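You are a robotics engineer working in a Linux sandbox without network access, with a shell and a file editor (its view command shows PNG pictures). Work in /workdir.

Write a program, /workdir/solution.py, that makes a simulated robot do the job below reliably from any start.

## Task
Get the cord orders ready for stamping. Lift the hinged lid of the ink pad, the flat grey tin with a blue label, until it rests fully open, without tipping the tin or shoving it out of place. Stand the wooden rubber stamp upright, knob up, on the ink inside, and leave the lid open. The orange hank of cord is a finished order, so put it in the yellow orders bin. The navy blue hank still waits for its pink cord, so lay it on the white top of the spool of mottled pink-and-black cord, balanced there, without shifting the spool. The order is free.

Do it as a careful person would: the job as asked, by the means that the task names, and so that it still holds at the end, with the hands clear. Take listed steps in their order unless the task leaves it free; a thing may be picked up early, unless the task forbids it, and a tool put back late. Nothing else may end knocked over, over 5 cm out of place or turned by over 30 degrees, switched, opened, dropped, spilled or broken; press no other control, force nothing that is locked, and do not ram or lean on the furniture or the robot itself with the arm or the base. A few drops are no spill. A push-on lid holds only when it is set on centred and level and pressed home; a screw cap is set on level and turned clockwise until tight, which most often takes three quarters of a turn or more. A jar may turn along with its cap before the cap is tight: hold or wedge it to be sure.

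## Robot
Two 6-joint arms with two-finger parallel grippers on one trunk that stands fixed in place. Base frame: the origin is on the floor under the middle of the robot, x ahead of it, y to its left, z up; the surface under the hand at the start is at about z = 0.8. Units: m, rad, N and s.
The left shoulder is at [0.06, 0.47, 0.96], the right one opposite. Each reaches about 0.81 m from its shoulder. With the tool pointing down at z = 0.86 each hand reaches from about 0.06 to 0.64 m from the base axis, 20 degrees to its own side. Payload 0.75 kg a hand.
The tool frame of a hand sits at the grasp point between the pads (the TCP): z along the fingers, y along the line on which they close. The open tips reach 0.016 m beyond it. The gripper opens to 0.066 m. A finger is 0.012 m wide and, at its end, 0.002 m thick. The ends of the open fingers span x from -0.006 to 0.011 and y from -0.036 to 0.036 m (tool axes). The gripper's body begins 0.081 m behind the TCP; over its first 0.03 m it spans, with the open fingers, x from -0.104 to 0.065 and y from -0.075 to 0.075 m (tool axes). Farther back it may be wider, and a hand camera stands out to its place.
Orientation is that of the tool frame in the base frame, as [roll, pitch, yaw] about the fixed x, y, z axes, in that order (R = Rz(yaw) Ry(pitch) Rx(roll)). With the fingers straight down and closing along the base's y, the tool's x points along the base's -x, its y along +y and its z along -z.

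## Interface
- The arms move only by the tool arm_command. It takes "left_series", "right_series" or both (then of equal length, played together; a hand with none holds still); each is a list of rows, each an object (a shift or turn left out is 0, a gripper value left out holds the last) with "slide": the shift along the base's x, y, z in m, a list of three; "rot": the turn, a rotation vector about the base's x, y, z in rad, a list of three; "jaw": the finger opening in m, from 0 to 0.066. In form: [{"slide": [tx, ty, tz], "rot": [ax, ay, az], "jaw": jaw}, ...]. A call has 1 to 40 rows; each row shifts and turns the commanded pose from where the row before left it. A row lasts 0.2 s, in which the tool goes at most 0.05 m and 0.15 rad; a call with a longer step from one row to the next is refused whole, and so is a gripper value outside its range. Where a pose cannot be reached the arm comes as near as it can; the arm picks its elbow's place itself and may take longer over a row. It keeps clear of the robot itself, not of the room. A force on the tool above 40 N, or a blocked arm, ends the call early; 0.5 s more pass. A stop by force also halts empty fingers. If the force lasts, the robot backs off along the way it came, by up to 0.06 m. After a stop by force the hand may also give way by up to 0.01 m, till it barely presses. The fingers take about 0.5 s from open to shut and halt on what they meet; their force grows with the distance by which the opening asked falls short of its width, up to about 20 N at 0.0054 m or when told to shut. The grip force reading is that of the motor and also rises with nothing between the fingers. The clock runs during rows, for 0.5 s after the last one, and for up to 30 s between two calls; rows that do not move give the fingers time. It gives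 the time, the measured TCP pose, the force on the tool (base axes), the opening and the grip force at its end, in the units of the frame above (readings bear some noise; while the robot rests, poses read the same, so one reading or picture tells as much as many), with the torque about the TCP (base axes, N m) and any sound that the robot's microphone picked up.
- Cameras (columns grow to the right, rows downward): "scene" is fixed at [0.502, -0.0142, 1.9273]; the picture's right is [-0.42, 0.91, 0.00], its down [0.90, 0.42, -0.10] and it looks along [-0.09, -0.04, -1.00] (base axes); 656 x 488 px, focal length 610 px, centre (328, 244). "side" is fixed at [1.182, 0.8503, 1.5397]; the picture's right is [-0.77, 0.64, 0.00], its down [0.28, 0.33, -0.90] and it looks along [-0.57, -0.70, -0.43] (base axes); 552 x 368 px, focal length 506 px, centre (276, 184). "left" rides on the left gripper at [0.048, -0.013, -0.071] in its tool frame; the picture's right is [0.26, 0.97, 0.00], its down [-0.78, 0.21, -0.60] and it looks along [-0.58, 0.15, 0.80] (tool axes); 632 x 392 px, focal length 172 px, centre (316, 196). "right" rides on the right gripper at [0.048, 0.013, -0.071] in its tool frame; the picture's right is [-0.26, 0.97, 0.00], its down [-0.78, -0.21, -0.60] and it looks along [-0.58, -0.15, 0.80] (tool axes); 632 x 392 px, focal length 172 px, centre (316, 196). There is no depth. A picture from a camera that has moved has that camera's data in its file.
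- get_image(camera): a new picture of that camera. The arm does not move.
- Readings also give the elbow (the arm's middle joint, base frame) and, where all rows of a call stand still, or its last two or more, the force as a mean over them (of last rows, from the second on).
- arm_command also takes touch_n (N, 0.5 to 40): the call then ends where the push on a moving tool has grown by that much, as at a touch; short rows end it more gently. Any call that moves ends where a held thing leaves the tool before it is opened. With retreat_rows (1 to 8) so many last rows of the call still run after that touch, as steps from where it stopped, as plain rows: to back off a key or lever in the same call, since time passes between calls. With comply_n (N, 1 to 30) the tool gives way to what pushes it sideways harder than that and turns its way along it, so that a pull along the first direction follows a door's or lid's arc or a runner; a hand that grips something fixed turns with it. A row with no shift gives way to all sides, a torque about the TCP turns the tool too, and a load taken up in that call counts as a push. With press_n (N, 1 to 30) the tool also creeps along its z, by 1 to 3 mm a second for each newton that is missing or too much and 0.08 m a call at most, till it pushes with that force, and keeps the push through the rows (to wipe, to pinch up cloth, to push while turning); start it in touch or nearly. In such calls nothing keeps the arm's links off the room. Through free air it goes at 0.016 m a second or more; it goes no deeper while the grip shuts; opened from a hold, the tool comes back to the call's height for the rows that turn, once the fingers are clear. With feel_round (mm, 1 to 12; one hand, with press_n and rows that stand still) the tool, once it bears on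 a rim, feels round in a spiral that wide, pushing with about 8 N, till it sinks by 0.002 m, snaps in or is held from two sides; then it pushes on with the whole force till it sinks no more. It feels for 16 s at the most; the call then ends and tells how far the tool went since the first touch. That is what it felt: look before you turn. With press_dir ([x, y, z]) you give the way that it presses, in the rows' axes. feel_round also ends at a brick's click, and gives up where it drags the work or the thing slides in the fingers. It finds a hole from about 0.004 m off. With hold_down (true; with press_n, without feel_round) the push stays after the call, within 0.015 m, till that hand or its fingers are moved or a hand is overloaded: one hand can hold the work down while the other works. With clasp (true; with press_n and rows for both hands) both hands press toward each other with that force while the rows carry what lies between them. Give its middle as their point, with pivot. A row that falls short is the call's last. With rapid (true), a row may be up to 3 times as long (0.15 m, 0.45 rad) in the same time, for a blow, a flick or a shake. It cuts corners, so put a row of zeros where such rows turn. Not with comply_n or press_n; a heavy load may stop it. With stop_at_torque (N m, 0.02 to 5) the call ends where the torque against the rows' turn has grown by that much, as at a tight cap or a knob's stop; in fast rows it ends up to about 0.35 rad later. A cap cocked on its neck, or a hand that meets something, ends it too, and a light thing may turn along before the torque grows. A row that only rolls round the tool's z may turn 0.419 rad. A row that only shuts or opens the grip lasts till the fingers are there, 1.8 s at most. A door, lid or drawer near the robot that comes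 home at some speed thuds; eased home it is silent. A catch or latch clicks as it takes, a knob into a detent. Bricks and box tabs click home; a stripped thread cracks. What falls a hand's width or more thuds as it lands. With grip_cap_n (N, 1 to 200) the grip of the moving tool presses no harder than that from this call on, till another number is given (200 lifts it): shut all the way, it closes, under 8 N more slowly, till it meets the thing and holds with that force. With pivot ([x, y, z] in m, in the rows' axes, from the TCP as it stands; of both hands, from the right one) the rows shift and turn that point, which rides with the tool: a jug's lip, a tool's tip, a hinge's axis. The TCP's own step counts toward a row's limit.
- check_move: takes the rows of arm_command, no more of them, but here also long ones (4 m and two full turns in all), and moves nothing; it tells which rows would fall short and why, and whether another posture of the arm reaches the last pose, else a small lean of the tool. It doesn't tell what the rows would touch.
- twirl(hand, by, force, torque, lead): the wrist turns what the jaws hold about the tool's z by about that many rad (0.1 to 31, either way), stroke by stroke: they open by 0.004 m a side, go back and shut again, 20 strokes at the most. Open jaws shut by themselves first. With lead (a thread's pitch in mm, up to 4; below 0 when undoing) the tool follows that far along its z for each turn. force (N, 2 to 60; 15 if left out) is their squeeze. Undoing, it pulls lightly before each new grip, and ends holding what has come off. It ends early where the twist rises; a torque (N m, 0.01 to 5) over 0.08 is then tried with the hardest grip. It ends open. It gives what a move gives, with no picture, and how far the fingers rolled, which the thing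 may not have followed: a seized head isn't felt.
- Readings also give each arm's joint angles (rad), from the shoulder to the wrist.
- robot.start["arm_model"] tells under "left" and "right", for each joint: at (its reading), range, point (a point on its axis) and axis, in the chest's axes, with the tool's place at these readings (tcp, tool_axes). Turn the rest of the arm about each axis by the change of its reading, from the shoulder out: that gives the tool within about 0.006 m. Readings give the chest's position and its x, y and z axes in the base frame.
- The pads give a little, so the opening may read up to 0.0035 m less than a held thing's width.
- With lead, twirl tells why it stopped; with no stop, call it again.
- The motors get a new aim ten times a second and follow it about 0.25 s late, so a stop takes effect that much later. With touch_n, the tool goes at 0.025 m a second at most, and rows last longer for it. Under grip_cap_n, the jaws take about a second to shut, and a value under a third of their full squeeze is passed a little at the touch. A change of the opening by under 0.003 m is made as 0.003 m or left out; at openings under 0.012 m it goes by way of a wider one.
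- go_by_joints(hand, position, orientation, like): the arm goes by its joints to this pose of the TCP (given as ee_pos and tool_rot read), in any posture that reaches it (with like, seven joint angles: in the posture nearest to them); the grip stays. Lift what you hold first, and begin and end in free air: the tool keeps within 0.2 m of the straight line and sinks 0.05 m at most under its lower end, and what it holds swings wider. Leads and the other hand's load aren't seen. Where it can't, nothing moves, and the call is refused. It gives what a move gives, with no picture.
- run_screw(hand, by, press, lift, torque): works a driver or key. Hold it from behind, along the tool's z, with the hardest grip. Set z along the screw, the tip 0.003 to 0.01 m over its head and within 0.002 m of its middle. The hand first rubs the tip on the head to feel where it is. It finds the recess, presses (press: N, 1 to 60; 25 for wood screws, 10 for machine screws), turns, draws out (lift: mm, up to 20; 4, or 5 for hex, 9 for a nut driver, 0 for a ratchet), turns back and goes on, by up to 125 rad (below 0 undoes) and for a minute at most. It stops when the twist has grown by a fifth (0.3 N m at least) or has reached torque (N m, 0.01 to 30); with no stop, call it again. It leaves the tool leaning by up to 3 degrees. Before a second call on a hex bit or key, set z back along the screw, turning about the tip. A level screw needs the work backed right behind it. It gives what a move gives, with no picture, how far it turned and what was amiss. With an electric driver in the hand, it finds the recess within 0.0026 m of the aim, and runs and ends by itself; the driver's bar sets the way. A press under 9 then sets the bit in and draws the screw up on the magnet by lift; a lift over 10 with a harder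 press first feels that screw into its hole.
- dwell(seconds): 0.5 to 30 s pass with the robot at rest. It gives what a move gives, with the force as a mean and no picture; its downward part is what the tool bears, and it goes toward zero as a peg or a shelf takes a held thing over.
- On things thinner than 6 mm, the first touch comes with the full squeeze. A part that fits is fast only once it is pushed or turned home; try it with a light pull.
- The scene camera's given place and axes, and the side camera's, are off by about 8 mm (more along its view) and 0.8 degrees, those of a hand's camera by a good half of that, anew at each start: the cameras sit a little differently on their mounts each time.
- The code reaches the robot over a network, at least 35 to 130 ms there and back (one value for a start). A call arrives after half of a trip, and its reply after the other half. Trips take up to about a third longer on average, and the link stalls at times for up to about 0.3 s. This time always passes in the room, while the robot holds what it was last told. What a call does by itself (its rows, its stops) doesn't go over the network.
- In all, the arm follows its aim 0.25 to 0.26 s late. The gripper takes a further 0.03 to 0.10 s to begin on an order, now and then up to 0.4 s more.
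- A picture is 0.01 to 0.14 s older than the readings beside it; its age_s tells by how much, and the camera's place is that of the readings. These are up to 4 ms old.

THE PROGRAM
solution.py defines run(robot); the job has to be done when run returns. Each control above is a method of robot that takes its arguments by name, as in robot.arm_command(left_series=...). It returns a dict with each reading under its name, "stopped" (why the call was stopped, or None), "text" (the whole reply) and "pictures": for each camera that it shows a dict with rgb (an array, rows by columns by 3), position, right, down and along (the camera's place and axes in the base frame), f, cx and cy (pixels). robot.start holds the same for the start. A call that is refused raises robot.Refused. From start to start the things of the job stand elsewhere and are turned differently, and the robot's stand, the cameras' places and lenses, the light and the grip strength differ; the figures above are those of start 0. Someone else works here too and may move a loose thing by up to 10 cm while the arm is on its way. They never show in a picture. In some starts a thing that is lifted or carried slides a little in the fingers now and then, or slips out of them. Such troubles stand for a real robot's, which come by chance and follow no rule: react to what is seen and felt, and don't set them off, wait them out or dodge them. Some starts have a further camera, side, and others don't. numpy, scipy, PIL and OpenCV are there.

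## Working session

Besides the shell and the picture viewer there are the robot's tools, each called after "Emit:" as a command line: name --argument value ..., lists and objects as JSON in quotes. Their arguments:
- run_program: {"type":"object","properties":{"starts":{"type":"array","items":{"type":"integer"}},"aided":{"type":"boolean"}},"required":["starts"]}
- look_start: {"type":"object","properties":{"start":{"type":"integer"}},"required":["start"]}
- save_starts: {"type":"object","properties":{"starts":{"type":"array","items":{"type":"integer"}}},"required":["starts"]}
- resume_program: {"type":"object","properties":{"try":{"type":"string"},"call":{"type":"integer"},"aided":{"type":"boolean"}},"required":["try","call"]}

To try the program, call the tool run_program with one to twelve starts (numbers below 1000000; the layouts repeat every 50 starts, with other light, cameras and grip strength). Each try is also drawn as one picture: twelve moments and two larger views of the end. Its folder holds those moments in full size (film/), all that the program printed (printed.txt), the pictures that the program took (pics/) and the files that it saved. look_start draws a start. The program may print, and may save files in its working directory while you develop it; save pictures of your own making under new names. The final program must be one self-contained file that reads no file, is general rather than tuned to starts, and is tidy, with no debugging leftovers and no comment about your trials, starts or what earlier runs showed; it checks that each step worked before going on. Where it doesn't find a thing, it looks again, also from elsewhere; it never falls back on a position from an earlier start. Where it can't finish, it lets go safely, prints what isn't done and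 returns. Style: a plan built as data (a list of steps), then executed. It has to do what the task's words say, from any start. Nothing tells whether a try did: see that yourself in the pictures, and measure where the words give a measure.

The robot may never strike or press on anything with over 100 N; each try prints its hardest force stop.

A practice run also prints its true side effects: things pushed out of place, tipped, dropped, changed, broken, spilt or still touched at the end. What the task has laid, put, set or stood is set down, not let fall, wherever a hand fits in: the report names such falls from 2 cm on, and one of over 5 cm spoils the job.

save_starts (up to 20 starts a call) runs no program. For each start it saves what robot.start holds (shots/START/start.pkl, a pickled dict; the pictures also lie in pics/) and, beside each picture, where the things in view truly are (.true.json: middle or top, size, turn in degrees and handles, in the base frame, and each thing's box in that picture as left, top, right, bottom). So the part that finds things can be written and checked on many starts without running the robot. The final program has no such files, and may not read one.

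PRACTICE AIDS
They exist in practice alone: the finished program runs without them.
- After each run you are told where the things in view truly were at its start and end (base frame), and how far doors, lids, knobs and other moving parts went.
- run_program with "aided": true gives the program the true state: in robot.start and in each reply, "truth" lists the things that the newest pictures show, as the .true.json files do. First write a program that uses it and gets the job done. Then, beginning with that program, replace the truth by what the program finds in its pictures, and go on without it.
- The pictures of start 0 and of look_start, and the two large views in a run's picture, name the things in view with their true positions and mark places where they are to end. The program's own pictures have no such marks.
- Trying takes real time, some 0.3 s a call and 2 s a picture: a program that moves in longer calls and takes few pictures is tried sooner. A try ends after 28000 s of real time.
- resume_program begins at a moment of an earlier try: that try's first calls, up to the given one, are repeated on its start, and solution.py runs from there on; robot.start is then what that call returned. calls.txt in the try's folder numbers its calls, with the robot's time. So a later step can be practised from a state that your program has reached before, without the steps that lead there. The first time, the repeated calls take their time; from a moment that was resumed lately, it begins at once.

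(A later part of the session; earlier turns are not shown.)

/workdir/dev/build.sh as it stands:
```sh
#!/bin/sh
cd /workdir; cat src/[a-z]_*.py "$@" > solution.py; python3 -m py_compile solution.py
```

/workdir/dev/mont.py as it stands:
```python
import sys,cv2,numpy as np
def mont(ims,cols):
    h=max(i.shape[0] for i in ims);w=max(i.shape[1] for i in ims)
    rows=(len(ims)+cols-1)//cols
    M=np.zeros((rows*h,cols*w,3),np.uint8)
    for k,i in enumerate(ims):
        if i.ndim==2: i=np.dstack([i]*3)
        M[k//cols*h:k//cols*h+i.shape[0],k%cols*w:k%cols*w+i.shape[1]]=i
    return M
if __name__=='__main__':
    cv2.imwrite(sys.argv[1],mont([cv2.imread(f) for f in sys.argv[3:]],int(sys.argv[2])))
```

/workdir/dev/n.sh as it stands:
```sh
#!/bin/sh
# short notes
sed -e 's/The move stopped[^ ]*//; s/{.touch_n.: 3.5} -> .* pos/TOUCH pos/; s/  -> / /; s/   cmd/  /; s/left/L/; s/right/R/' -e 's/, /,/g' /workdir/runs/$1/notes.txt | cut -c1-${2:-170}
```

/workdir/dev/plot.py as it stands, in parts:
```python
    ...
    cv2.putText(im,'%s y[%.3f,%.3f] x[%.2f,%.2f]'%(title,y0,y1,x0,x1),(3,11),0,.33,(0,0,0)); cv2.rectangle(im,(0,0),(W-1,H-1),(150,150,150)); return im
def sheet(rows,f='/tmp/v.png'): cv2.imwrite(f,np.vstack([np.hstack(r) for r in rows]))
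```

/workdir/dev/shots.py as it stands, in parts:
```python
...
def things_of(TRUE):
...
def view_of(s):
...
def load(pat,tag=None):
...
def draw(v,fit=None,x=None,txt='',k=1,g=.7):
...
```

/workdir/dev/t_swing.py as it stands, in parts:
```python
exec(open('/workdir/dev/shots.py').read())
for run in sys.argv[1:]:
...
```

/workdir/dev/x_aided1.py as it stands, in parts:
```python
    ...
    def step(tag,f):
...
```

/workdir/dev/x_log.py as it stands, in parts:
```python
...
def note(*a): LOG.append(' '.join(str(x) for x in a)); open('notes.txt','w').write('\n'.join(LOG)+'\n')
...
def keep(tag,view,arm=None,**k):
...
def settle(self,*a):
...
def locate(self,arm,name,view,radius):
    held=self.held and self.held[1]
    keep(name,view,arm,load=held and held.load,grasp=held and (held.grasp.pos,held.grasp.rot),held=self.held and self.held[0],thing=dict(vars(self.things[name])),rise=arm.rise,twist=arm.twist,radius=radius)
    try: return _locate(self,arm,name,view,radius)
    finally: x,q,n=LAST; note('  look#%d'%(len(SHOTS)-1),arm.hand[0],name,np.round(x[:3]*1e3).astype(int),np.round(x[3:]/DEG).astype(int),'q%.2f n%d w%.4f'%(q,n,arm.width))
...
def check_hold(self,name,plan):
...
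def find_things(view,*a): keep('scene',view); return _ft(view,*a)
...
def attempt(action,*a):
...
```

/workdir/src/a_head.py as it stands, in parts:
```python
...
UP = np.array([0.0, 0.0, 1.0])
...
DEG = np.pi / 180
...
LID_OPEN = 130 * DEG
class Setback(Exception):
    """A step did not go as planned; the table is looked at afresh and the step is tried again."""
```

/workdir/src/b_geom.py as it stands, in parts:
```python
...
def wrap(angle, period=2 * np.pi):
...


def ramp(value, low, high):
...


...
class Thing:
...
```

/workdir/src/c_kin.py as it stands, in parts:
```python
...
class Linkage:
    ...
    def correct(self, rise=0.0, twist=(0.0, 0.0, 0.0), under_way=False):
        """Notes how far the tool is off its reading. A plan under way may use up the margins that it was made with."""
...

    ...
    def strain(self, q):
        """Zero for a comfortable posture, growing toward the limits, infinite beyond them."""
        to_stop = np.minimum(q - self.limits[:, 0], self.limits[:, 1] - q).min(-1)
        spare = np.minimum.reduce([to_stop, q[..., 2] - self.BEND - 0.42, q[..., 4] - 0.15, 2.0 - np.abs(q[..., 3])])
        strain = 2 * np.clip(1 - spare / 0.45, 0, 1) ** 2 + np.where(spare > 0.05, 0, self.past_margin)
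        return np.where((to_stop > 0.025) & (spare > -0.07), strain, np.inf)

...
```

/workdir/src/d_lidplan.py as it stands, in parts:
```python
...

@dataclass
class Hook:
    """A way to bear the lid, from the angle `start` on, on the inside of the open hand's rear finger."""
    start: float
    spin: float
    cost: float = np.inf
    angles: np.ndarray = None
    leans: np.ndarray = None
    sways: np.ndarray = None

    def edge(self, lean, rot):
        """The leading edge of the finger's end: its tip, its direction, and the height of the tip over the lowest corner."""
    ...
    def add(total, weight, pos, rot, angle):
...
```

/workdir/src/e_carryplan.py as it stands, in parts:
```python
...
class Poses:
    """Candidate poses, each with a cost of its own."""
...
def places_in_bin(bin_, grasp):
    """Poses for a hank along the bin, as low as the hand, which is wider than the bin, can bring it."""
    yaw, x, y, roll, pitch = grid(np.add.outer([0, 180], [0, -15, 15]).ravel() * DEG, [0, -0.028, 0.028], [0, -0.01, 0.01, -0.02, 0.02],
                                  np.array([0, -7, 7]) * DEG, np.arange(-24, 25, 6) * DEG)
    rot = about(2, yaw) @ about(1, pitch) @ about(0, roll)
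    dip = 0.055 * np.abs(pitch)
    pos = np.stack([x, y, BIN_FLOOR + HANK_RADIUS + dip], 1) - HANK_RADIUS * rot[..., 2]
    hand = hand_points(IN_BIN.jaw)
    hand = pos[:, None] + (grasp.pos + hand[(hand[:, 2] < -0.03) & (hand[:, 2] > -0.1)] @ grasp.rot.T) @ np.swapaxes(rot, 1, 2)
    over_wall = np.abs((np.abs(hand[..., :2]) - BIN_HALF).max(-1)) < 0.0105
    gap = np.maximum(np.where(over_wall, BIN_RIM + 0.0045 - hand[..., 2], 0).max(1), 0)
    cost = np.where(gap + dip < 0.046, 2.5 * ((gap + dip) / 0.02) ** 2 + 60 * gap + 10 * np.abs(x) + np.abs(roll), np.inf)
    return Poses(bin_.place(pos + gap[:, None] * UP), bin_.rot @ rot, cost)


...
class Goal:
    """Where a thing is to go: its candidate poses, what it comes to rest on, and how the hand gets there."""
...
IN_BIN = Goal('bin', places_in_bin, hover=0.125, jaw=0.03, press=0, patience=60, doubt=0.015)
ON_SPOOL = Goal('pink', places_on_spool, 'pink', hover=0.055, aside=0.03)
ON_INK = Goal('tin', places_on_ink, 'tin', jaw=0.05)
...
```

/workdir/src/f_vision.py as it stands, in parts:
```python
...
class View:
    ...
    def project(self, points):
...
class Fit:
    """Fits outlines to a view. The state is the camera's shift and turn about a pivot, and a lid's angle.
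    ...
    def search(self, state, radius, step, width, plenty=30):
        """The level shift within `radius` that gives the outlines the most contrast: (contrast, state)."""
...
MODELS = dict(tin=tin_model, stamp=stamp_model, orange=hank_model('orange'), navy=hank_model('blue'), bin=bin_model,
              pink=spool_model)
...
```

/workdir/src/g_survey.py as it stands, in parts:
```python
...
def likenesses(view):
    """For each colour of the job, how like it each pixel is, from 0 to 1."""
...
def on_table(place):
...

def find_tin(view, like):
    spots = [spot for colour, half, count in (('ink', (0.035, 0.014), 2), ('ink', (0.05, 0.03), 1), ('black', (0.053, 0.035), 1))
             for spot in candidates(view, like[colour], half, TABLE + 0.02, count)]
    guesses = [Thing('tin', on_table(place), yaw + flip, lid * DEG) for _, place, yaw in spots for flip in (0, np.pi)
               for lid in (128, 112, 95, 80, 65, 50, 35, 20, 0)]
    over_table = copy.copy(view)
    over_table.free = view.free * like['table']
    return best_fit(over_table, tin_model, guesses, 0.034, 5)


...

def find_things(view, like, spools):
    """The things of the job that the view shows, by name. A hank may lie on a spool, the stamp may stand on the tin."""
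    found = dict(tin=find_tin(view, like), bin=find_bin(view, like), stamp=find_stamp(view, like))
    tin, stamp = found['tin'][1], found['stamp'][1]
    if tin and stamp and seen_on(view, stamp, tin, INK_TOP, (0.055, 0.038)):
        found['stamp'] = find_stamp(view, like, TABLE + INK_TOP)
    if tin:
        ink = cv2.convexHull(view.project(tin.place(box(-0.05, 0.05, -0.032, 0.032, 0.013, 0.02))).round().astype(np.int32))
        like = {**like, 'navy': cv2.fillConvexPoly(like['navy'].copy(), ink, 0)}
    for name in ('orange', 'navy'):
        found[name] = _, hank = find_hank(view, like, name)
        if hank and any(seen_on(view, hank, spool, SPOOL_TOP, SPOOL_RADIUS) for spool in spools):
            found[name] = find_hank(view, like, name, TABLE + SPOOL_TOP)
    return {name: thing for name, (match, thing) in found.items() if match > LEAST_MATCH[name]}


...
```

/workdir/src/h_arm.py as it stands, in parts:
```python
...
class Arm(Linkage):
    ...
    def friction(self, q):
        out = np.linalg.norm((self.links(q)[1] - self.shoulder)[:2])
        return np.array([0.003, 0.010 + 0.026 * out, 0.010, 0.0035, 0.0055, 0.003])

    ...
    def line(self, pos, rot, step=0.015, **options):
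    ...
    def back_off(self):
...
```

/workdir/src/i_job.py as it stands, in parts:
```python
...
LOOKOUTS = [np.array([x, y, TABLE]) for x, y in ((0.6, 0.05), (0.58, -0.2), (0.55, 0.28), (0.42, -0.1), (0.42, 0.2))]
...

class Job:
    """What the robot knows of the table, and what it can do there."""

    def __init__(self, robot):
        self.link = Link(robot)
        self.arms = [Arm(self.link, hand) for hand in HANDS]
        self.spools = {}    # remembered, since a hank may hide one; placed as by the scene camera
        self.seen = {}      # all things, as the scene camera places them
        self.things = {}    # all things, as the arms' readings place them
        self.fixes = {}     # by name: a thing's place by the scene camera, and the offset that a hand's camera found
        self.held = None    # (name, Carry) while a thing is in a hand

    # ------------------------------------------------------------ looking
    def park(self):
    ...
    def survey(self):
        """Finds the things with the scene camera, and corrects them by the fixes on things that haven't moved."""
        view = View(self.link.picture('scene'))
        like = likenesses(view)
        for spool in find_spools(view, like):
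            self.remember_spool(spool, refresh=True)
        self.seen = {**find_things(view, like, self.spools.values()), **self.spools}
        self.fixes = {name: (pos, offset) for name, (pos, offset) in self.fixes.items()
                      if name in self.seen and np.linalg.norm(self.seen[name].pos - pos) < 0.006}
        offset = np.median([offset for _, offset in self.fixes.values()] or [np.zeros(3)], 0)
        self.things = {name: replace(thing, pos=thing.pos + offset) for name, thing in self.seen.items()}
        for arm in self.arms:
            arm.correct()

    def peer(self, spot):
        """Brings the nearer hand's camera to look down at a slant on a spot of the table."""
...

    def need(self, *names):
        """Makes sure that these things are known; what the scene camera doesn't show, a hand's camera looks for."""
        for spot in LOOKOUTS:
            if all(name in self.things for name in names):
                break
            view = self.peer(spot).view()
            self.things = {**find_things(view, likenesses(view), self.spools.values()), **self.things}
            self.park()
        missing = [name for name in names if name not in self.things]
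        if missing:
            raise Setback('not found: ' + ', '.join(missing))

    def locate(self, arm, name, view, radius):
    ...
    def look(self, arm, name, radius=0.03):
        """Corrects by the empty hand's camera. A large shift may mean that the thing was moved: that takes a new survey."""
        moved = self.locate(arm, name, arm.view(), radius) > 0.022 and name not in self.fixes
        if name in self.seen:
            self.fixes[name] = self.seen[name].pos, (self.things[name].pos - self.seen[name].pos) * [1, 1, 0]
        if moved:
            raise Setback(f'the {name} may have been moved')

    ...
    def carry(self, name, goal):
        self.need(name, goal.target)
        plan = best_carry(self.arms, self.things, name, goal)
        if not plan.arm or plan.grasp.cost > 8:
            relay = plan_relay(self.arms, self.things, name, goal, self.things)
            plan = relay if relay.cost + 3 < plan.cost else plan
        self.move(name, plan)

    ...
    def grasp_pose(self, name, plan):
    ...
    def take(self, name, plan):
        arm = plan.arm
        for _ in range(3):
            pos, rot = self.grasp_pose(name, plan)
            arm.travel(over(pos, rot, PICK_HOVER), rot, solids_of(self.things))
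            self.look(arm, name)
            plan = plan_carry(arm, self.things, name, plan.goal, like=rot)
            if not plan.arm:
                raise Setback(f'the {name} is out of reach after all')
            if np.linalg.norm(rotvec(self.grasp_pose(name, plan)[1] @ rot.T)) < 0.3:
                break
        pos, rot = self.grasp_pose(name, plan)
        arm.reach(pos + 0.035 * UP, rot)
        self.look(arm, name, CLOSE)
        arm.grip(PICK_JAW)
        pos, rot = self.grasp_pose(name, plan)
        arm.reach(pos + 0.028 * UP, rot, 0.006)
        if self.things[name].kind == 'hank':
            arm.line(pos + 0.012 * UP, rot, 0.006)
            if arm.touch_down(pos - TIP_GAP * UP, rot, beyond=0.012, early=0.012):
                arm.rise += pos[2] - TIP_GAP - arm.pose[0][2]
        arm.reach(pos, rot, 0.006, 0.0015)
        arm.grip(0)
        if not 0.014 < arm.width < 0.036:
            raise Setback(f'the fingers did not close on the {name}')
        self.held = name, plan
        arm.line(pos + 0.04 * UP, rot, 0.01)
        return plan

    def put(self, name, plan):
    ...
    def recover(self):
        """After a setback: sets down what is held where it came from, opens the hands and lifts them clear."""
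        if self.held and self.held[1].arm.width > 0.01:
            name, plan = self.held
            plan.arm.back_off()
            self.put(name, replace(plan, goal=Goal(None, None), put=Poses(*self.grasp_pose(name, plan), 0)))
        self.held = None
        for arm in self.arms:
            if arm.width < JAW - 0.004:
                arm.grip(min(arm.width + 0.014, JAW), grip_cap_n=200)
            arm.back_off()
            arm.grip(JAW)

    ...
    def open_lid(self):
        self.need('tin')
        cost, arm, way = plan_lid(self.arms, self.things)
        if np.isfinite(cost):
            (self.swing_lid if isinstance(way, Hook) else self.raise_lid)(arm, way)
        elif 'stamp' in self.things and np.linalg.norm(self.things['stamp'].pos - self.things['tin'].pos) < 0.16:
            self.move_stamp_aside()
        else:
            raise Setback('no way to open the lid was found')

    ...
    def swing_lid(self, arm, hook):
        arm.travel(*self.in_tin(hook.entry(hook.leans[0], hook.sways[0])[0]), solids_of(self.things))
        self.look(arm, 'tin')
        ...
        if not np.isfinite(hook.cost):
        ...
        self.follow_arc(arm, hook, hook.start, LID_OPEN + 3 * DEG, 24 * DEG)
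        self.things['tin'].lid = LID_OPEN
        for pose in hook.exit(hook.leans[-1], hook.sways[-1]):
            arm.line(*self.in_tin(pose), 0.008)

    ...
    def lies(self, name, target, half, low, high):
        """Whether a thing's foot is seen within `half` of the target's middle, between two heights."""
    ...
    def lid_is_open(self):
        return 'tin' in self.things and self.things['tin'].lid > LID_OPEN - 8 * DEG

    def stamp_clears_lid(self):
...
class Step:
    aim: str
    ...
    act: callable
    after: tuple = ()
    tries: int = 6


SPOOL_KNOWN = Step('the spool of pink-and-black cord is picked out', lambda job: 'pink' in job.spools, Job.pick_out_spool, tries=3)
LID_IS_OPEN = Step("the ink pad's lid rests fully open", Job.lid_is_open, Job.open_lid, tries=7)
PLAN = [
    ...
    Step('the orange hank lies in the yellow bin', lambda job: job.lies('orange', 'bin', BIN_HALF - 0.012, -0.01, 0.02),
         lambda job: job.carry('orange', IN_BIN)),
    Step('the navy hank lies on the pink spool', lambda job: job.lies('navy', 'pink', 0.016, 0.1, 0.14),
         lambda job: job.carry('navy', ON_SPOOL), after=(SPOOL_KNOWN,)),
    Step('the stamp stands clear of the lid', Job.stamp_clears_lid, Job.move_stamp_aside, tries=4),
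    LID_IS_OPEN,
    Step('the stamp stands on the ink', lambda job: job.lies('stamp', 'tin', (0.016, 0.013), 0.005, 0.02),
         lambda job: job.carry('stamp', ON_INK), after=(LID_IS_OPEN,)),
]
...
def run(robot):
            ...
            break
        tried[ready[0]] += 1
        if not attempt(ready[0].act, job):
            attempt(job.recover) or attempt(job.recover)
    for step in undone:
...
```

Emit:
run_program --starts '[15,16,10,20]' --aided true

```text
start 15: the program ran to its end; ended at 93 s after 55 calls; force stops 0; side effects: none; picture: runs/016_start15/film.png
truly, at the start (base frame, m): ink pad's lid middle [0.409, -0.049, 0.818], turned to -0.0 degrees (shut 0.0, open 130.0); rubber stamp middle [0.4, 0.101, 0.839], turned 5.0 degrees; ink pad middle [0.406, -0.046, 0.808], turned 47.0 degrees; orange hank of cord middle [0.415, -0.187, 0.815], turned -42.0 degrees; order bin middle [0.648, -0.314, 0.862], turned -84.0 degrees; navy blue hank of cord middle [0.405, 0.277, 0.815], turned 69.0 degrees; pink camouflage cord spool middle [0.556, -0.031, 0.859], turned 138.0 degrees; white cord spool middle [0.597, 0.116, 0.856], turned -90.0 degrees
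truly, at the end (base frame, m): ink pad's lid middle [0.358, -0.001, 0.849], turned to 129.9 degrees (shut 0.0, open 130.0); rubber stamp middle [0.4, 0.101, 0.839], turned 5.0 degrees; ink pad middle [0.403, -0.045, 0.808], turned 46.0 degrees; orange hank of cord middle [0.415, -0.187, 0.815], turned -42.0 degrees; order bin middle [0.648, -0.314, 0.862], turned -84.0 degrees; navy blue hank of cord middle [0.405, 0.277, 0.815], turned 69.0 degrees; pink camouflage cord spool middle [0.556, -0.031, 0.859], turned 138.0 degrees; scale's ON key middle [0.563, -0.535, 0.838], slid to -0.0 (shut 0.0, open 0.004); scale's ZERO key middle [0.563, -0.563, 0.838], slid to -0.0 (shut 0.0, open 0.004); scale's gram and metre key middle [0.563, -0.591, 0.838], slid to -0.0 (shut 0.0, open 0.004)
truly, parts that move: ink pad's lid turns from 0 (shut) to 130 (open) degrees: -0 at the start, -0 to 130 on the way, 129.9 at the end; scale's ON key slides from 0 (shut) to 4 (open) mm: -0 at the start, -0 to -0 on the way, -0 at the end; scale's ZERO key slides from 0 (shut) to 4 (open) mm: -0 at the start, -0 to -0 on the way, -0 at the end; scale's gram and metre key slides from 0 (shut) to 4 (open) mm: -0 at the start, -0 to -0 on the way, -0 at the end
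All done.

start 16: the program ran to its end; ended at 87 s after 51 calls; force stops 0; side effects: none; picture: runs/016_start16/film.png
truly, at the start (base frame, m): ink pad's lid middle [0.414, 0.01, 0.818], turned to -0.0 degrees (shut 0.0, open 130.0); rubber stamp middle [0.337, 0.137, 0.839], turned 100.0 degrees; ink pad middle [0.419, 0.008, 0.808], turned -110.0 degrees; orange hank of cord middle [0.278, -0.173, 0.815], turned -22.0 degrees; order bin middle [0.541, -0.207, 0.862], turned 95.0 degrees; navy blue hank of cord middle [0.332, 0.252, 0.815], turned -146.0 degrees; pink camouflage cord spool middle [0.55, -0.045, 0.859], turned -17.0 degrees; white cord spool middle [0.597, 0.216, 0.856], turned -90.0 degrees; pink camouflage cord end middle [0.586, -0.002, 0.804]
truly, at the end (base frame, m): ink pad's lid middle [0.48, -0.014, 0.849], turned to 130.0 degrees (shut 0.0, open 130.0); rubber stamp middle [0.337, 0.137, 0.839], turned 100.0 degrees; ink pad middle [0.421, 0.007, 0.808], turned -110.0 degrees; orange hank of cord middle [0.278, -0.173, 0.815], turned -22.0 degrees; order bin middle [0.541, -0.207, 0.862], turned 95.0 degrees; navy blue hank of cord middle [0.332, 0.252, 0.815], turned -146.0 degrees; pink camouflage cord spool middle [0.55, -0.045, 0.859], turned -17.0 degrees; scale's ZERO key middle [0.563, -0.463, 0.838], slid to -0.0 (shut 0.0, open 0.004); scale's gram and metre key middle [0.563, -0.491, 0.838], slid to -0.0 (shut 0.0, open 0.004); scale's ON key middle [0.563, -0.435, 0.838], slid to -0.0 (shut 0.0, open 0.004)
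truly, parts that move: ink pad's lid turns from 0 (shut) to 130 (open) degrees: -0 at the start, -0 to 130 on the way, 130 at the end; scale's ZERO key slides from 0 (shut) to 4 (open) mm: -0 at the start, -0 to -0 on the way, -0 at the end; scale's gram and metre key slides from 0 (shut) to 4 (open) mm: -0 at the start, -0 to -0 on the way, -0 at the end; scale's ON key slides from 0 (shut) to 4 (open) mm: -0 at the start, -0 to -0 on the way, -0 at the end; scale pan slides from -2 (shut) to 8 (open) mm: -0 at the start, -0 to -0 on the way, -0 at the end
All done.

start 10: the program ran to its end; ended at 79 s after 47 calls; force stops 0; side effects: none; picture: runs/016_start10/film.png
truly, at the start (base frame, m): ink pad's lid middle [0.454, 0.1, 0.818], turned to -0.0 degrees (shut 0.0, open 130.0); rubber stamp middle [0.401, 0.192, 0.839], turned -2.0 degrees; ink pad middle [0.449, 0.098, 0.808], turned 105.0 degrees; orange hank of cord middle [0.434, -0.018, 0.815], turned 20.0 degrees; order bin middle [0.631, -0.173, 0.862], turned -99.0 degrees; navy blue hank of cord middle [0.371, 0.365, 0.815], turned -44.0 degrees; pink camouflage cord spool middle [0.6, 0.06, 0.859], turned -34.0 degrees; white cord spool middle [0.647, 0.266, 0.856], turned -90.0 degrees
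truly, at the end (base frame, m): ink pad's lid middle [0.382, 0.081, 0.849], turned to 129.9 degrees (shut 0.0, open 130.0); rubber stamp middle [0.401, 0.192, 0.839], turned -2.0 degrees; ink pad middle [0.443, 0.098, 0.808], turned 106.0 degrees; orange hank of cord middle [0.434, -0.018, 0.815], turned 20.0 degrees; order bin middle [0.631, -0.173, 0.862], turned -99.0 degrees; navy blue hank of cord middle [0.371, 0.365, 0.815], turned -44.0 degrees; pink camouflage cord spool middle [0.6, 0.06, 0.859], turned -34.0 degrees
truly, parts that move: ink pad's lid turns from 0 (shut) to 130 (open) degrees: -0 at the start, -0 to 130 on the way, 129.9 at the end
All done.

start 20: the program ran to its end; ended at 85 s after 48 calls; force stops 0; side effects: none; picture: runs/016_start20/film.png
truly, at the start (base frame, m): ink pad's lid middle [0.43, 0.016, 0.818], turned to -0.0 degrees (shut 0.0, open 130.0); rubber stamp middle [0.31, 0.168, 0.839], turned -23.0 degrees; ink pad middle [0.435, 0.019, 0.808], turned -56.0 degrees; orange hank of cord middle [0.397, -0.226, 0.815], turned -112.0 degrees; order bin middle [0.581, -0.295, 0.862], turned -93.0 degrees; navy blue hank of cord middle [0.46, 0.324, 0.815], turned 168.0 degrees; pink camouflage cord spool middle [0.564, -0.028, 0.859], turned 91.0 degrees; pink camouflage cord end middle [0.513, -0.005, 0.804]; white cord spool middle [0.597, 0.166, 0.856], turned -90.0 degrees
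truly, at the end (base frame, m): ink pad's lid middle [0.49, 0.057, 0.849], turned to 130.0 degrees (shut 0.0, open 130.0); rubber stamp middle [0.31, 0.168, 0.839], turned -23.0 degrees; ink pad middle [0.438, 0.022, 0.808], turned -56.0 degrees; orange hank of cord middle [0.397, -0.226, 0.815], turned -112.0 degrees; order bin middle [0.581, -0.295, 0.862], turned -93.0 degrees; navy blue hank of cord middle [0.46, 0.324, 0.815], turned 168.0 degrees; pink camouflage cord spool middle [0.564, -0.028, 0.859], turned 91.0 degrees; scale's ON key middle [0.563, -0.485, 0.838], slid to -0.0 (shut 0.0, open 0.004); scale's ZERO key middle [0.563, -0.513, 0.838], slid to -0.0 (shut 0.0, open 0.004); scale's gram and metre key middle [0.563, -0.541, 0.838], slid to -0.0 (shut 0.0, open 0.004)
truly, parts that move: ink pad's lid turns from 0 (shut) to 130 (open) degrees: -0 at the start, -0 to 130 on the way, 130 at the end; scale's ON key slides from 0 (shut) to 4 (open) mm: -0 at the start, -0 to -0 on the way, -0 at the end; scale's ZERO key slides from 0 (shut) to 4 (open) mm: -0 at the start, -0 to -0 on the way, -0 at the end; scale's gram and metre key slides from 0 (shut) to 4 (open) mm: -0 at the start, -0 to -0 on the way, -0 at the end
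All done.
```

```bash
cd /workdir; for s in 15 16 10 20; do echo "#$s"; sh dev/n.sh 016_start$s | grep  'at#\|SETB\|lid [1-9]' | sed 's/ ti(.* lid/ lid/' | head -16; done
```

```text
#15
   at#6 14 lid 14 tin [1 1 0] tilt 0 err [ 3 -1  2]
   at#7 28 lid 26 tin [-1  2  0] tilt 0 err [-2  1 -2]
   at#9 20 lid 26 tin [-1  2  0] tilt 0 err [ 3 -1  4]
   at#10 43 lid 43 tin [-1  2  0] tilt 0 err [-3  0 -2]
   at#11 65 lid 65 tin [-1  2  0] tilt 0 err [1 0 0]
   at#12 88 lid 86 tin [-1  2  0] tilt 0 err [ 0 -1  0]
   at#13 110 lid 109 tin [-1  2  0] tilt 0 err [0 0 1]
   at#14 133 lid 130 tin [0 3 3] tilt 4 err [-1  0 -1]
survey#15 t92 lid 129/129.9 S2
#16
   at#6 14 lid 13 tin [0 1 0] tilt 0 err [ 3  1 -1]
   at#7 28 lid 28 tin [1 1 0] tilt 0 err [1 1 1]
   at#9 20 lid 28 tin [1 1 0] tilt 0 err [-1 -3  0]
   at#10 43 lid 48 tin [0 2 0] tilt 0 err [4 3 7]
   at#11 65 lid 61 tin [0 2 0] tilt 0 err [ 1  0 -3]
   at#12 88 lid 85 tin [0 2 0] tilt 0 err [-1 -1 -5]
   at#13 110 lid 110 tin [0 2 0] tilt 0 err [0 2 1]
   at#14 133 lid 130 tin [0 2 1] tilt 1 err [ 2 -2 -1]
survey#15 t87 lid 128/130.0 S2
#10
   at#6 14 lid 13 tin [1 2 0] tilt 0 err [2 1 0]
   at#7 28 lid 26 tin [2 3 0] tilt 0 err [0 0 0]
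   at#9 20 lid 26 tin [1 3 0] tilt 0 err [ 0 -3 -1]
   at#10 43 lid 44 tin [1 5 0] tilt 0 err [0 0 0]
   at#11 65 lid 67 tin [1 5 0] tilt 0 err [0 0 1]
   at#12 88 lid 87 tin [1 5 0] tilt 0 err [0 0 1]
   at#13 110 lid 111 tin [1 5 0] tilt 0 err [ 0  0 -1]
   at#14 133 lid 130 tin [1 5 2] tilt 3 err [ 1 -1  1]
survey#15 t78 lid 131/129.9 S2
#20
   at#6 14 lid 14 tin [-1  1  0] tilt 0 err [0 1 1]
   at#7 28 lid 27 tin [0 1 0] tilt 0 err [-1  0 -1]
   at#9 20 lid 28 tin [0 1 0] tilt 0 err [ 1 -2 -4]
   at#10 43 lid 46 tin [0 1 0] tilt 0 err [ 0  0 -1]
   at#11 65 lid 68 tin [0 1 0] tilt 0 err [-1  0  0]
   at#12 88 lid 89 tin [0 1 0] tilt 0 err [-3  2  0]
   at#13 110 lid 109 tin [-1  4  0] tilt 0 err [1 2 5]
   at#14 133 lid 130 tin [-1  4  0] tilt 0 err [ 2 -1 -4]
survey#15 t85 lid 130/130.0 S2
```

```bash
cd /workdir; cat > dev/t_lidread.py <<'E'
exec(open('/workdir/dev/shots.py').read())
ims=[]; seen=set(); n=0
for s in load(sys.argv[1],'scene'):
    W=things_of(s['true'])
    if 'tin' not in W or s['pos'][2]<1.5 or W['tin'].lid<.05: continue
    key=(s['id'].rsplit('.',1)[0],round(W['tin'].lid,2),'stamp' in W and W['stamp'].pos[2]>.81)
    if key in seen: continue
    seen.add(key); v=view_of(s); m,t=find_tin(v,likenesses(v)); n+=1
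    e=(t.lid-W['tin'].lid)/DEG; ey=wrap(t.yaw-W['tin'].yaw)/DEG
    if abs(e)>3.5 or abs(ey)>4 or m<.6:
        print(s['id'],'true %.0f read %.0f yawerr %.0f m %.2f'%(W['tin'].lid/DEG,t.lid/DEG,ey,m),'stamp on' if key[2] else '')
        fit=Fit(v,tin_model,t,t.pos,2.5); im=draw(v,fit,np.r_[np.zeros(6),t.lid],k=3); u=(v.project(t.pos)*3).astype(int)
        im=np.pad(im,((150,150),(150,150),(0,0)))[u[1]:u[1]+300,u[0]:u[0]+300].copy(); cv2.putText(im,'%s %.0f/%.0f'%(s['id'],t.lid/DEG,W['tin'].lid/DEG),(3,14),0,.45,(0,0,255)); ims.append(im)
print(n,'cases')
ims=ims[:10]
while len(ims)%5: ims.append(ims[0]*0)
if ims: cv2.imwrite('/tmp/v.png',np.vstack([np.hstack(ims[i:i+5]) for i in range(0,len(ims),5)]))
E
python3 dev/t_lidread.py '0*'
```

```text
007.2.16 true 128 read 132 yawerr -0 m 0.82 
007.2.20 true 128 read 132 yawerr -0 m 0.77 stamp on
012.12.18 true 130 read 123 yawerr -0 m 0.84 
012.12.24 true 130 read 123 yawerr -0 m 0.79 stamp on
012.2.46 true 125 read 134 yawerr -0 m 0.83 
012.2.52 true 126 read 131 yawerr -1 m 0.78 stamp on
013.15.16 true 36 read 0 yawerr 178 m 0.81 
60 cases
```

View /tmp/v.png

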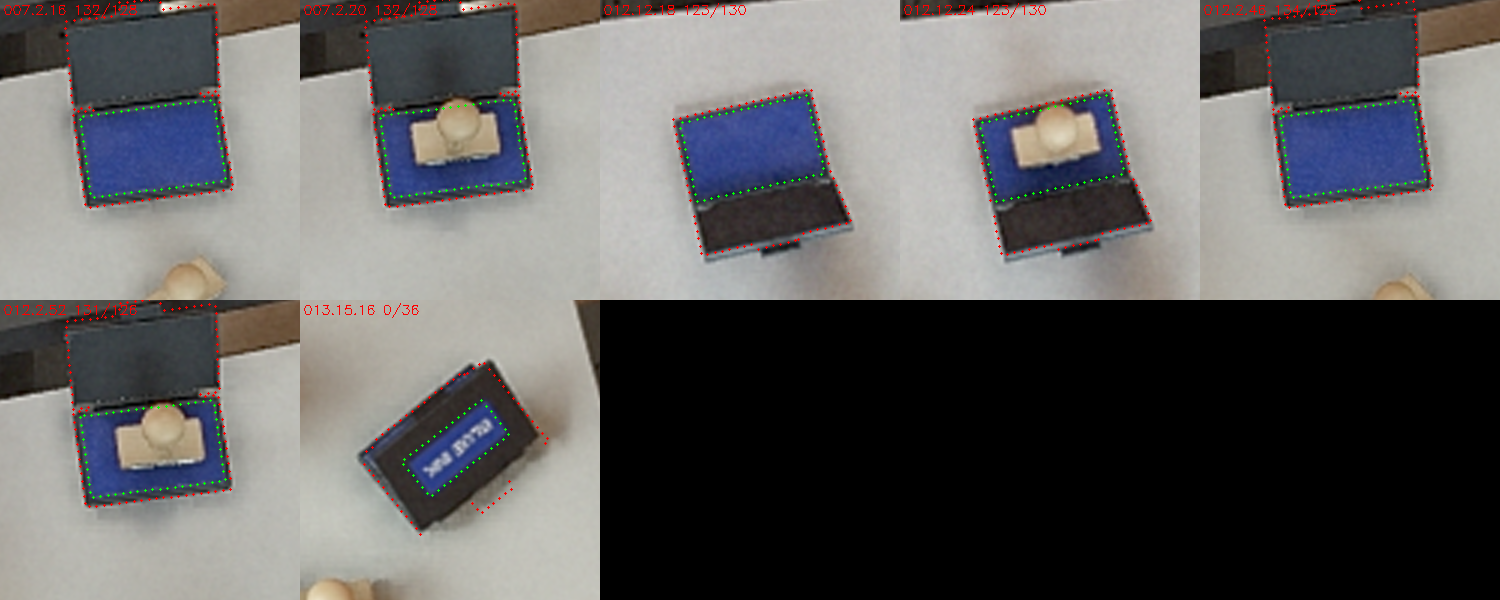

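```bash
cd /workdir; cat > dev/t_held.py <<'E'
exec(open('/workdir/dev/shots.py').read())
rows={}
for s in load(sys.argv[1],'held'):
    v=view_of(s); v.pos,v.rot=s['mount']; gp,gr=s['grasp']; v.pos,v.rot=gp+gr@v.pos,gr@v.rot
    fit=Fit(v,MODELS[s['held']],Thing('x',np.zeros(3)),gp)
    x,q,n=fit.settle(np.zeros(7),np.zeros(7),np.array([.008,.003,.005,.08,.12,.05,1]),.012)
    rows.setdefault((s['id'].rsplit('.',1)[0],s['held']),[]).append('%s %s q%.2f n%d w%.0f'%(np.round(x[:3]*1e3).astype(int),np.round(x[3:6]/DEG).astype(int),q,n,s['width']*1e3))
for k,r in sorted(rows.items(),key=lambda kv:kv[0][1]): print(*k,' | '.join(r[-2:]))
E
python3 dev/t_held.py '012*'
```

```text
012.10 navy [10  2  6] [ 2 -6 -1] q0.43 n188 w18 | [2 1 0] [ 1 -2  1] q0.35 n196 w18
012.11 navy [ 1 -1  6] [2 2 2] q0.30 n392 w19 | [ 1 -1  6] [4 1 2] q0.39 n392 w19
012.12 navy [1 1 8] [-3  9  4] q0.46 n364 w19 | [4 2 0] [-2 -1 -2] q0.34 n360 w19
012.13 navy [0 3 2] [-4 -2  0] q0.34 n396 w20 | [0 1 2] [ 3 -2  1] q0.34 n392 w20
012.14 navy [-15   0  12] [ 5 -4  1] q0.42 n324 w18 | [-17   0  13] [ 4 -5  1] q0.51 n308 w18
012.2 navy [ 0 -3 -1] [ 0 -4  1] q0.59 n424 w20 | [-6 -2  0] [-3 -8  3] q0.39 n420 w20
012.5 navy [11 -3  1] [ 1  4 -2] q0.23 n452 w19 | [ 9 -1  0] [-3  1 -1] q0.16 n396 w19
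012.7 navy [-3 -2  3] [-5  8 -2] q0.47 n368 w19 | [-4  0  4] [-3  5  1] q0.42 n356 w19
012.10 orange [-6 -3 20] [-4  0 -1] q0.66 n380 w19 | [-7 -4 21] [-3 -1 -1] q0.61 n376 w19
012.11 orange [ 5 -4 15] [ 5 -7 -3] q0.50 n280 w19 | [ 5 -4 16] [ 4 -7 -2] q0.48 n268 w19
012.12 orange [ 8 -2 17] [ 1  1 -1] q0.28 n360 w19 | [10 -2 17] [ 1  3 -1] q0.30 n360 w19
012.13 orange [-1  4 13] [-4  5 -1] q0.48 n308 w19 | [ 1  0 10] [ 5 12 -3] q0.56 n316 w19
012.14 orange [10  2  2] [-3 19 -5] q0.35 n376 w18 | [-2 -1 11] [10  8 -4] q0.28 n408 w18
012.2 orange [ 9  4 17] [ 1  2 -1] q0.58 n380 w20 | [7 3 7] [-5 12 -4] q0.55 n388 w20
012.5 orange [-2  2  9] [ 3  9 -4] q0.57 n280 w19 | [-2  2 10] [ 2  8 -4] q0.51 n276 w19
012.7 orange [ 3 -2 11] [-5 -6 -2] q0.50 n288 w19 | [ 1 -5  8] [  4 -11  -5] q0.53 n292 w19
012.10 stamp [ 0 -3 -1] [3 0 0] q0.98 n216 w27 | [-1 -3 -1] [2 0 0] q0.98 n216 w27
012.11 stamp [ 0 -1  0] [1 0 0] q1.00 n212 w27 | [ 0 -3 -2] [ 2 -1  0] q0.93 n216 w27
012.12 stamp [ 0 -1 -1] [0 1 0] q0.98 n176 w27 | [ 0 -1 -1] [0 1 0] q0.95 n172 w27
012.13 stamp [-3 -3 -6] [ 3 -6  1] q0.91 n216 w26 | [-3 -3 -6] [ 3 -6  1] q0.94 n212 w26
012.14 stamp [ 1 -1 -4] [ 0 -2  1] q0.68 n300 w26 | [ 1  1 -3] [-2 -2  1] q0.67 n304 w26
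012.2 stamp [-1  0 -2] [0 1 1] q0.93 n224 w27 | [ 0  0 -2] [0 1 1] q0.95 n228 w27
012.5 stamp [ 0  0 -1] [-2 -2 -1] q0.64 n444 w26 | [-2  0 -1] [-2 -5  1] q0.64 n456 w26
012.7 stamp [-7 -1 -5] [ 1 -9  0] q0.88 n240 w27 | [2 1 3] [-1  0  0] q0.92 n248 w27
```

```bash
cd /workdir; python3 - <<'E'
import sys; sys.path.insert(0,'dev'); from ed import sub
# tin heading
sub('g','''def find_tin(view, like):
''','''def find_tin(view, like, heading=None):
    """From above, a lid that is ajar looks much like a shut one turned round; a `heading` known before settles that."""
''')
sub('g','''               for lid in (128, 112, 95, 80, 65, 50, 35, 20, 0)]
''','''               for lid in (128, 112, 95, 80, 65, 50, 35, 20, 0) if heading is None or np.cos(yaw + flip - heading) > 0]
''')
sub('g','def find_things(view, like, spools):','def find_things(view, like, spools, tin_heading):')
sub('g','tin=find_tin(view, like),','tin=find_tin(view, like, tin_heading),')
sub('i','''        self.held = None    # (name, Carry) while a thing is in a hand
''','''        self.headings = {}  # by name: a thing's heading, once a hand's camera has confirmed it
        self.glimpsed = {}  # things hidden from the scene camera that a hand's camera found
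        self.held = None
        self.swings = 0     # how often the lid has been taken through its whole arc
''')
sub('i',"self.seen = {**find_things(view, like, self.spools.values()), **self.spools}","self.seen = {**find_things(view, like, self.spools.values(), self.headings.get('tin')), **self.spools}")
sub('i','''        self.things = {name: replace(thing, pos=thing.pos + offset) for name, thing in self.seen.items()}
''','''        self.glimpsed = {name: thing for name, thing in self.glimpsed.items() if name not in self.seen}
        self.things = {**copy.deepcopy(self.glimpsed),
                       **{name: replace(thing, pos=thing.pos + offset) for name, thing in self.seen.items()}}
''')
sub('i','''    def need(self, *names):
        """Makes sure that these things are known; what the scene camera doesn't show, a hand's camera looks for."""
        for spot in LOOKOUTS:
            if all(name in self.things for name in names):
                break
            view = self.peer(spot).view()
            self.things = {**find_things(view, likenesses(view), self.spools.values()), **self.things}
            self.park()
        missing = [name for name in names if name not in self.things]
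        if missing:
            raise Setback('not found: ' + ', '.join(missing))
''','''    def search(self, names):
        """Looks with the hands' cameras for things that the scene camera doesn't show, first where they were meant to go."""
        missing = set(names) - set(self.things)
        for spot in [on_table(self.things[name].pos) for name in names if name not in missing][-1:] + LOOKOUTS:
            view = self.peer(spot).view()
            found = find_things(view, likenesses(view), self.spools.values(), self.headings.get('tin'))
            self.glimpsed.update({name: found[name] for name in missing & set(found)})
            missing -= set(found)
            if not missing:
                return
            self.park()
        raise Setback('not found: ' + ', '.join(missing))
''')
sub('i','''        moved = self.locate(arm, name, arm.view(), radius) > 0.022 and name not in self.fixes
''','''        self.glimpsed.pop(name, None)
        moved = self.locate(arm, name, arm.view(), radius) > 0.022 and name in self.seen and name not in self.fixes
        self.headings[name] = self.things[name].yaw
''')
sub('i','''        self.need(name, goal.target)
''','')
sub('i','''        self.need('tin')
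''','')
sub('i','''    after: tuple = ()
''','''    needs: tuple = ()
    after: tuple = ()
''')
sub('i','Job.lid_is_open, Job.open_lid, tries=7)',"Job.lid_is_open, Job.open_lid, needs=('tin',), tries=8)")
sub('i',"job.carry('orange', IN_BIN)),","job.carry('orange', IN_BIN), needs=('orange', 'bin')),")
sub('i',"job.carry('navy', ON_SPOOL), after","job.carry('navy', ON_SPOOL), needs=('navy', 'pink'), after")
sub('i',"job.carry('stamp', ON_INK), after","job.carry('stamp', ON_INK), needs=('stamp', 'tin'), after")
sub('i','''        tried[ready[0]] += 1
        if not attempt(ready[0].act, job):
''','''        step = ready[0]
        tried[step] += 1
        if not (attempt(step.act, job) if set(step.needs) <= set(job.things) else attempt(job.search, step.needs)):
''')
# held and recover
sub('i','''class Job:
''','''@dataclass
class Held:
    """A thing in a hand: how it is carried, and the tool's pose and correction with which it was taken."""
    name: str
    plan: Carry
    home: Poses
    correction: tuple


class Job:
''')
sub('i','''        self.held = name, plan
        arm.line(pos + 0.04 * UP, rot, 0.01)
''','''        self.held = Held(name, plan, Poses(pos, rot, 0), (arm.rise, arm.twist))
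        self.check_hold(name, plan)
        arm.line(pos + 0.04 * UP, rot, 0.01)
''')
sub('i','''        if self.held and self.held[1].arm.width > 0.01:
            name, plan = self.held
            plan.arm.back_off()
            self.put(name, replace(plan, goal=Goal(None, None), put=Poses(*self.grasp_pose(name, plan), 0)))
''','''        held = self.held
        if held and held.plan.arm.width > 0.01:
            held.plan.arm.back_off()
            held.plan.arm.correct(*held.correction)
            self.put(held.name, replace(held.plan, goal=Goal(None, None), put=held.home))
''')
sub('i','''        self.things['tin'].lid = LID_OPEN
''','''        self.things['tin'].lid = LID_OPEN
        self.swings += 1
''')
sub('i','''        return 'tin' in self.things and self.things['tin'].lid > LID_OPEN - 8 * DEG
''','''        """A glint on the lid's rim can take some degrees off the reading, so more is allowed once that has been tested."""
        tested = self.swings > 1 or self.stamp_on_ink()
        return 'tin' in self.things and self.things['tin'].lid > LID_OPEN - (14 if tested else 8) * DEG

    def stamp_on_ink(self):
        return self.lies('stamp', 'tin', (0.017, 0.014), 0.005, 0.02)
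''')
sub('i',"lambda job: job.lies('stamp', 'tin', (0.016, 0.013), 0.005, 0.02),","Job.stamp_on_ink,")
# reach
sub('c',"strain = 2 * np.clip(1 - spare / 0.45, 0, 1) ** 2 + np.where(spare > 0.05, 0, self.past_margin)","strain = 2 * ramp(spare, 0.45, 0) ** 2 + 2 * ramp(spare, 0.3, 0) ** 2 + np.where(spare > 0.05, 0, self.past_margin)")
sub('e',"[0, -0.028, 0.028]","[0, -0.02, 0.02, -0.036, 0.036]")
sub('h',"0.010 + 0.026 * out, 0.010, 0.0035, 0.0055, 0.003]","0.010 + 0.026 * out, 0.008, 0.002, 0.005, 0.003]")
s=open('dev/x_log.py').read()
s=s.replace("held=self.held and self.held[1]","held=self.held and self.held.plan").replace("held=self.held and self.held[0]","held=self.held and self.held.name")
open('dev/x_log.py','w').write(s)
E
cat >> dev/x_log.py <<'E'
def stage(self,arm,way,angle):
    if angle>LID_OPEN:
        keep('swing',arm.view(),arm,thing=dict(vars(self.things['tin'])),rise=arm.rise,twist=arm.twist,angle=angle); note('   end of swing lid',TRUE.get("ink pad's lid",{}).get('now'),'tilt',TRUE.get('ink pad',{}).get('tilt'))
Job.stage=stage
E
cat > /tmp/a.py <<'E'
exec(open('/workdir/dev/shots.py').read())
s=list(load('013_start15'))[16]; v=view_of(s); print(find_tin(v,likenesses(v),.8))
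E
python3 /tmp/a.py; sh dev/build.sh dev/x_log.py
cat > dev/sum.py <<'E'
import sys,glob,re
for d in sorted(glob.glob('/workdir/runs/'+sys.argv[1])):
    L=open(d+'/notes.txt').read().split('\n'); S=[l for l in L if l.startswith('survey')]
    print(d.split('/')[-1],S[-1][7:].split()[1],*[l.strip()[12:] for l in L if 'end of swing' in l],'|',*[l[8:110]+';' for l in L if l.startswith(('SETBACK','CRASH'))])
E
```

```text
(np.float64(0.802905797958374), Thing(kind='tin', pos=array([0.336, 0.033, 0.8  ]), yaw=np.float64(0.4531476130599753), lid=np.float64(0.581621605305348)))
```

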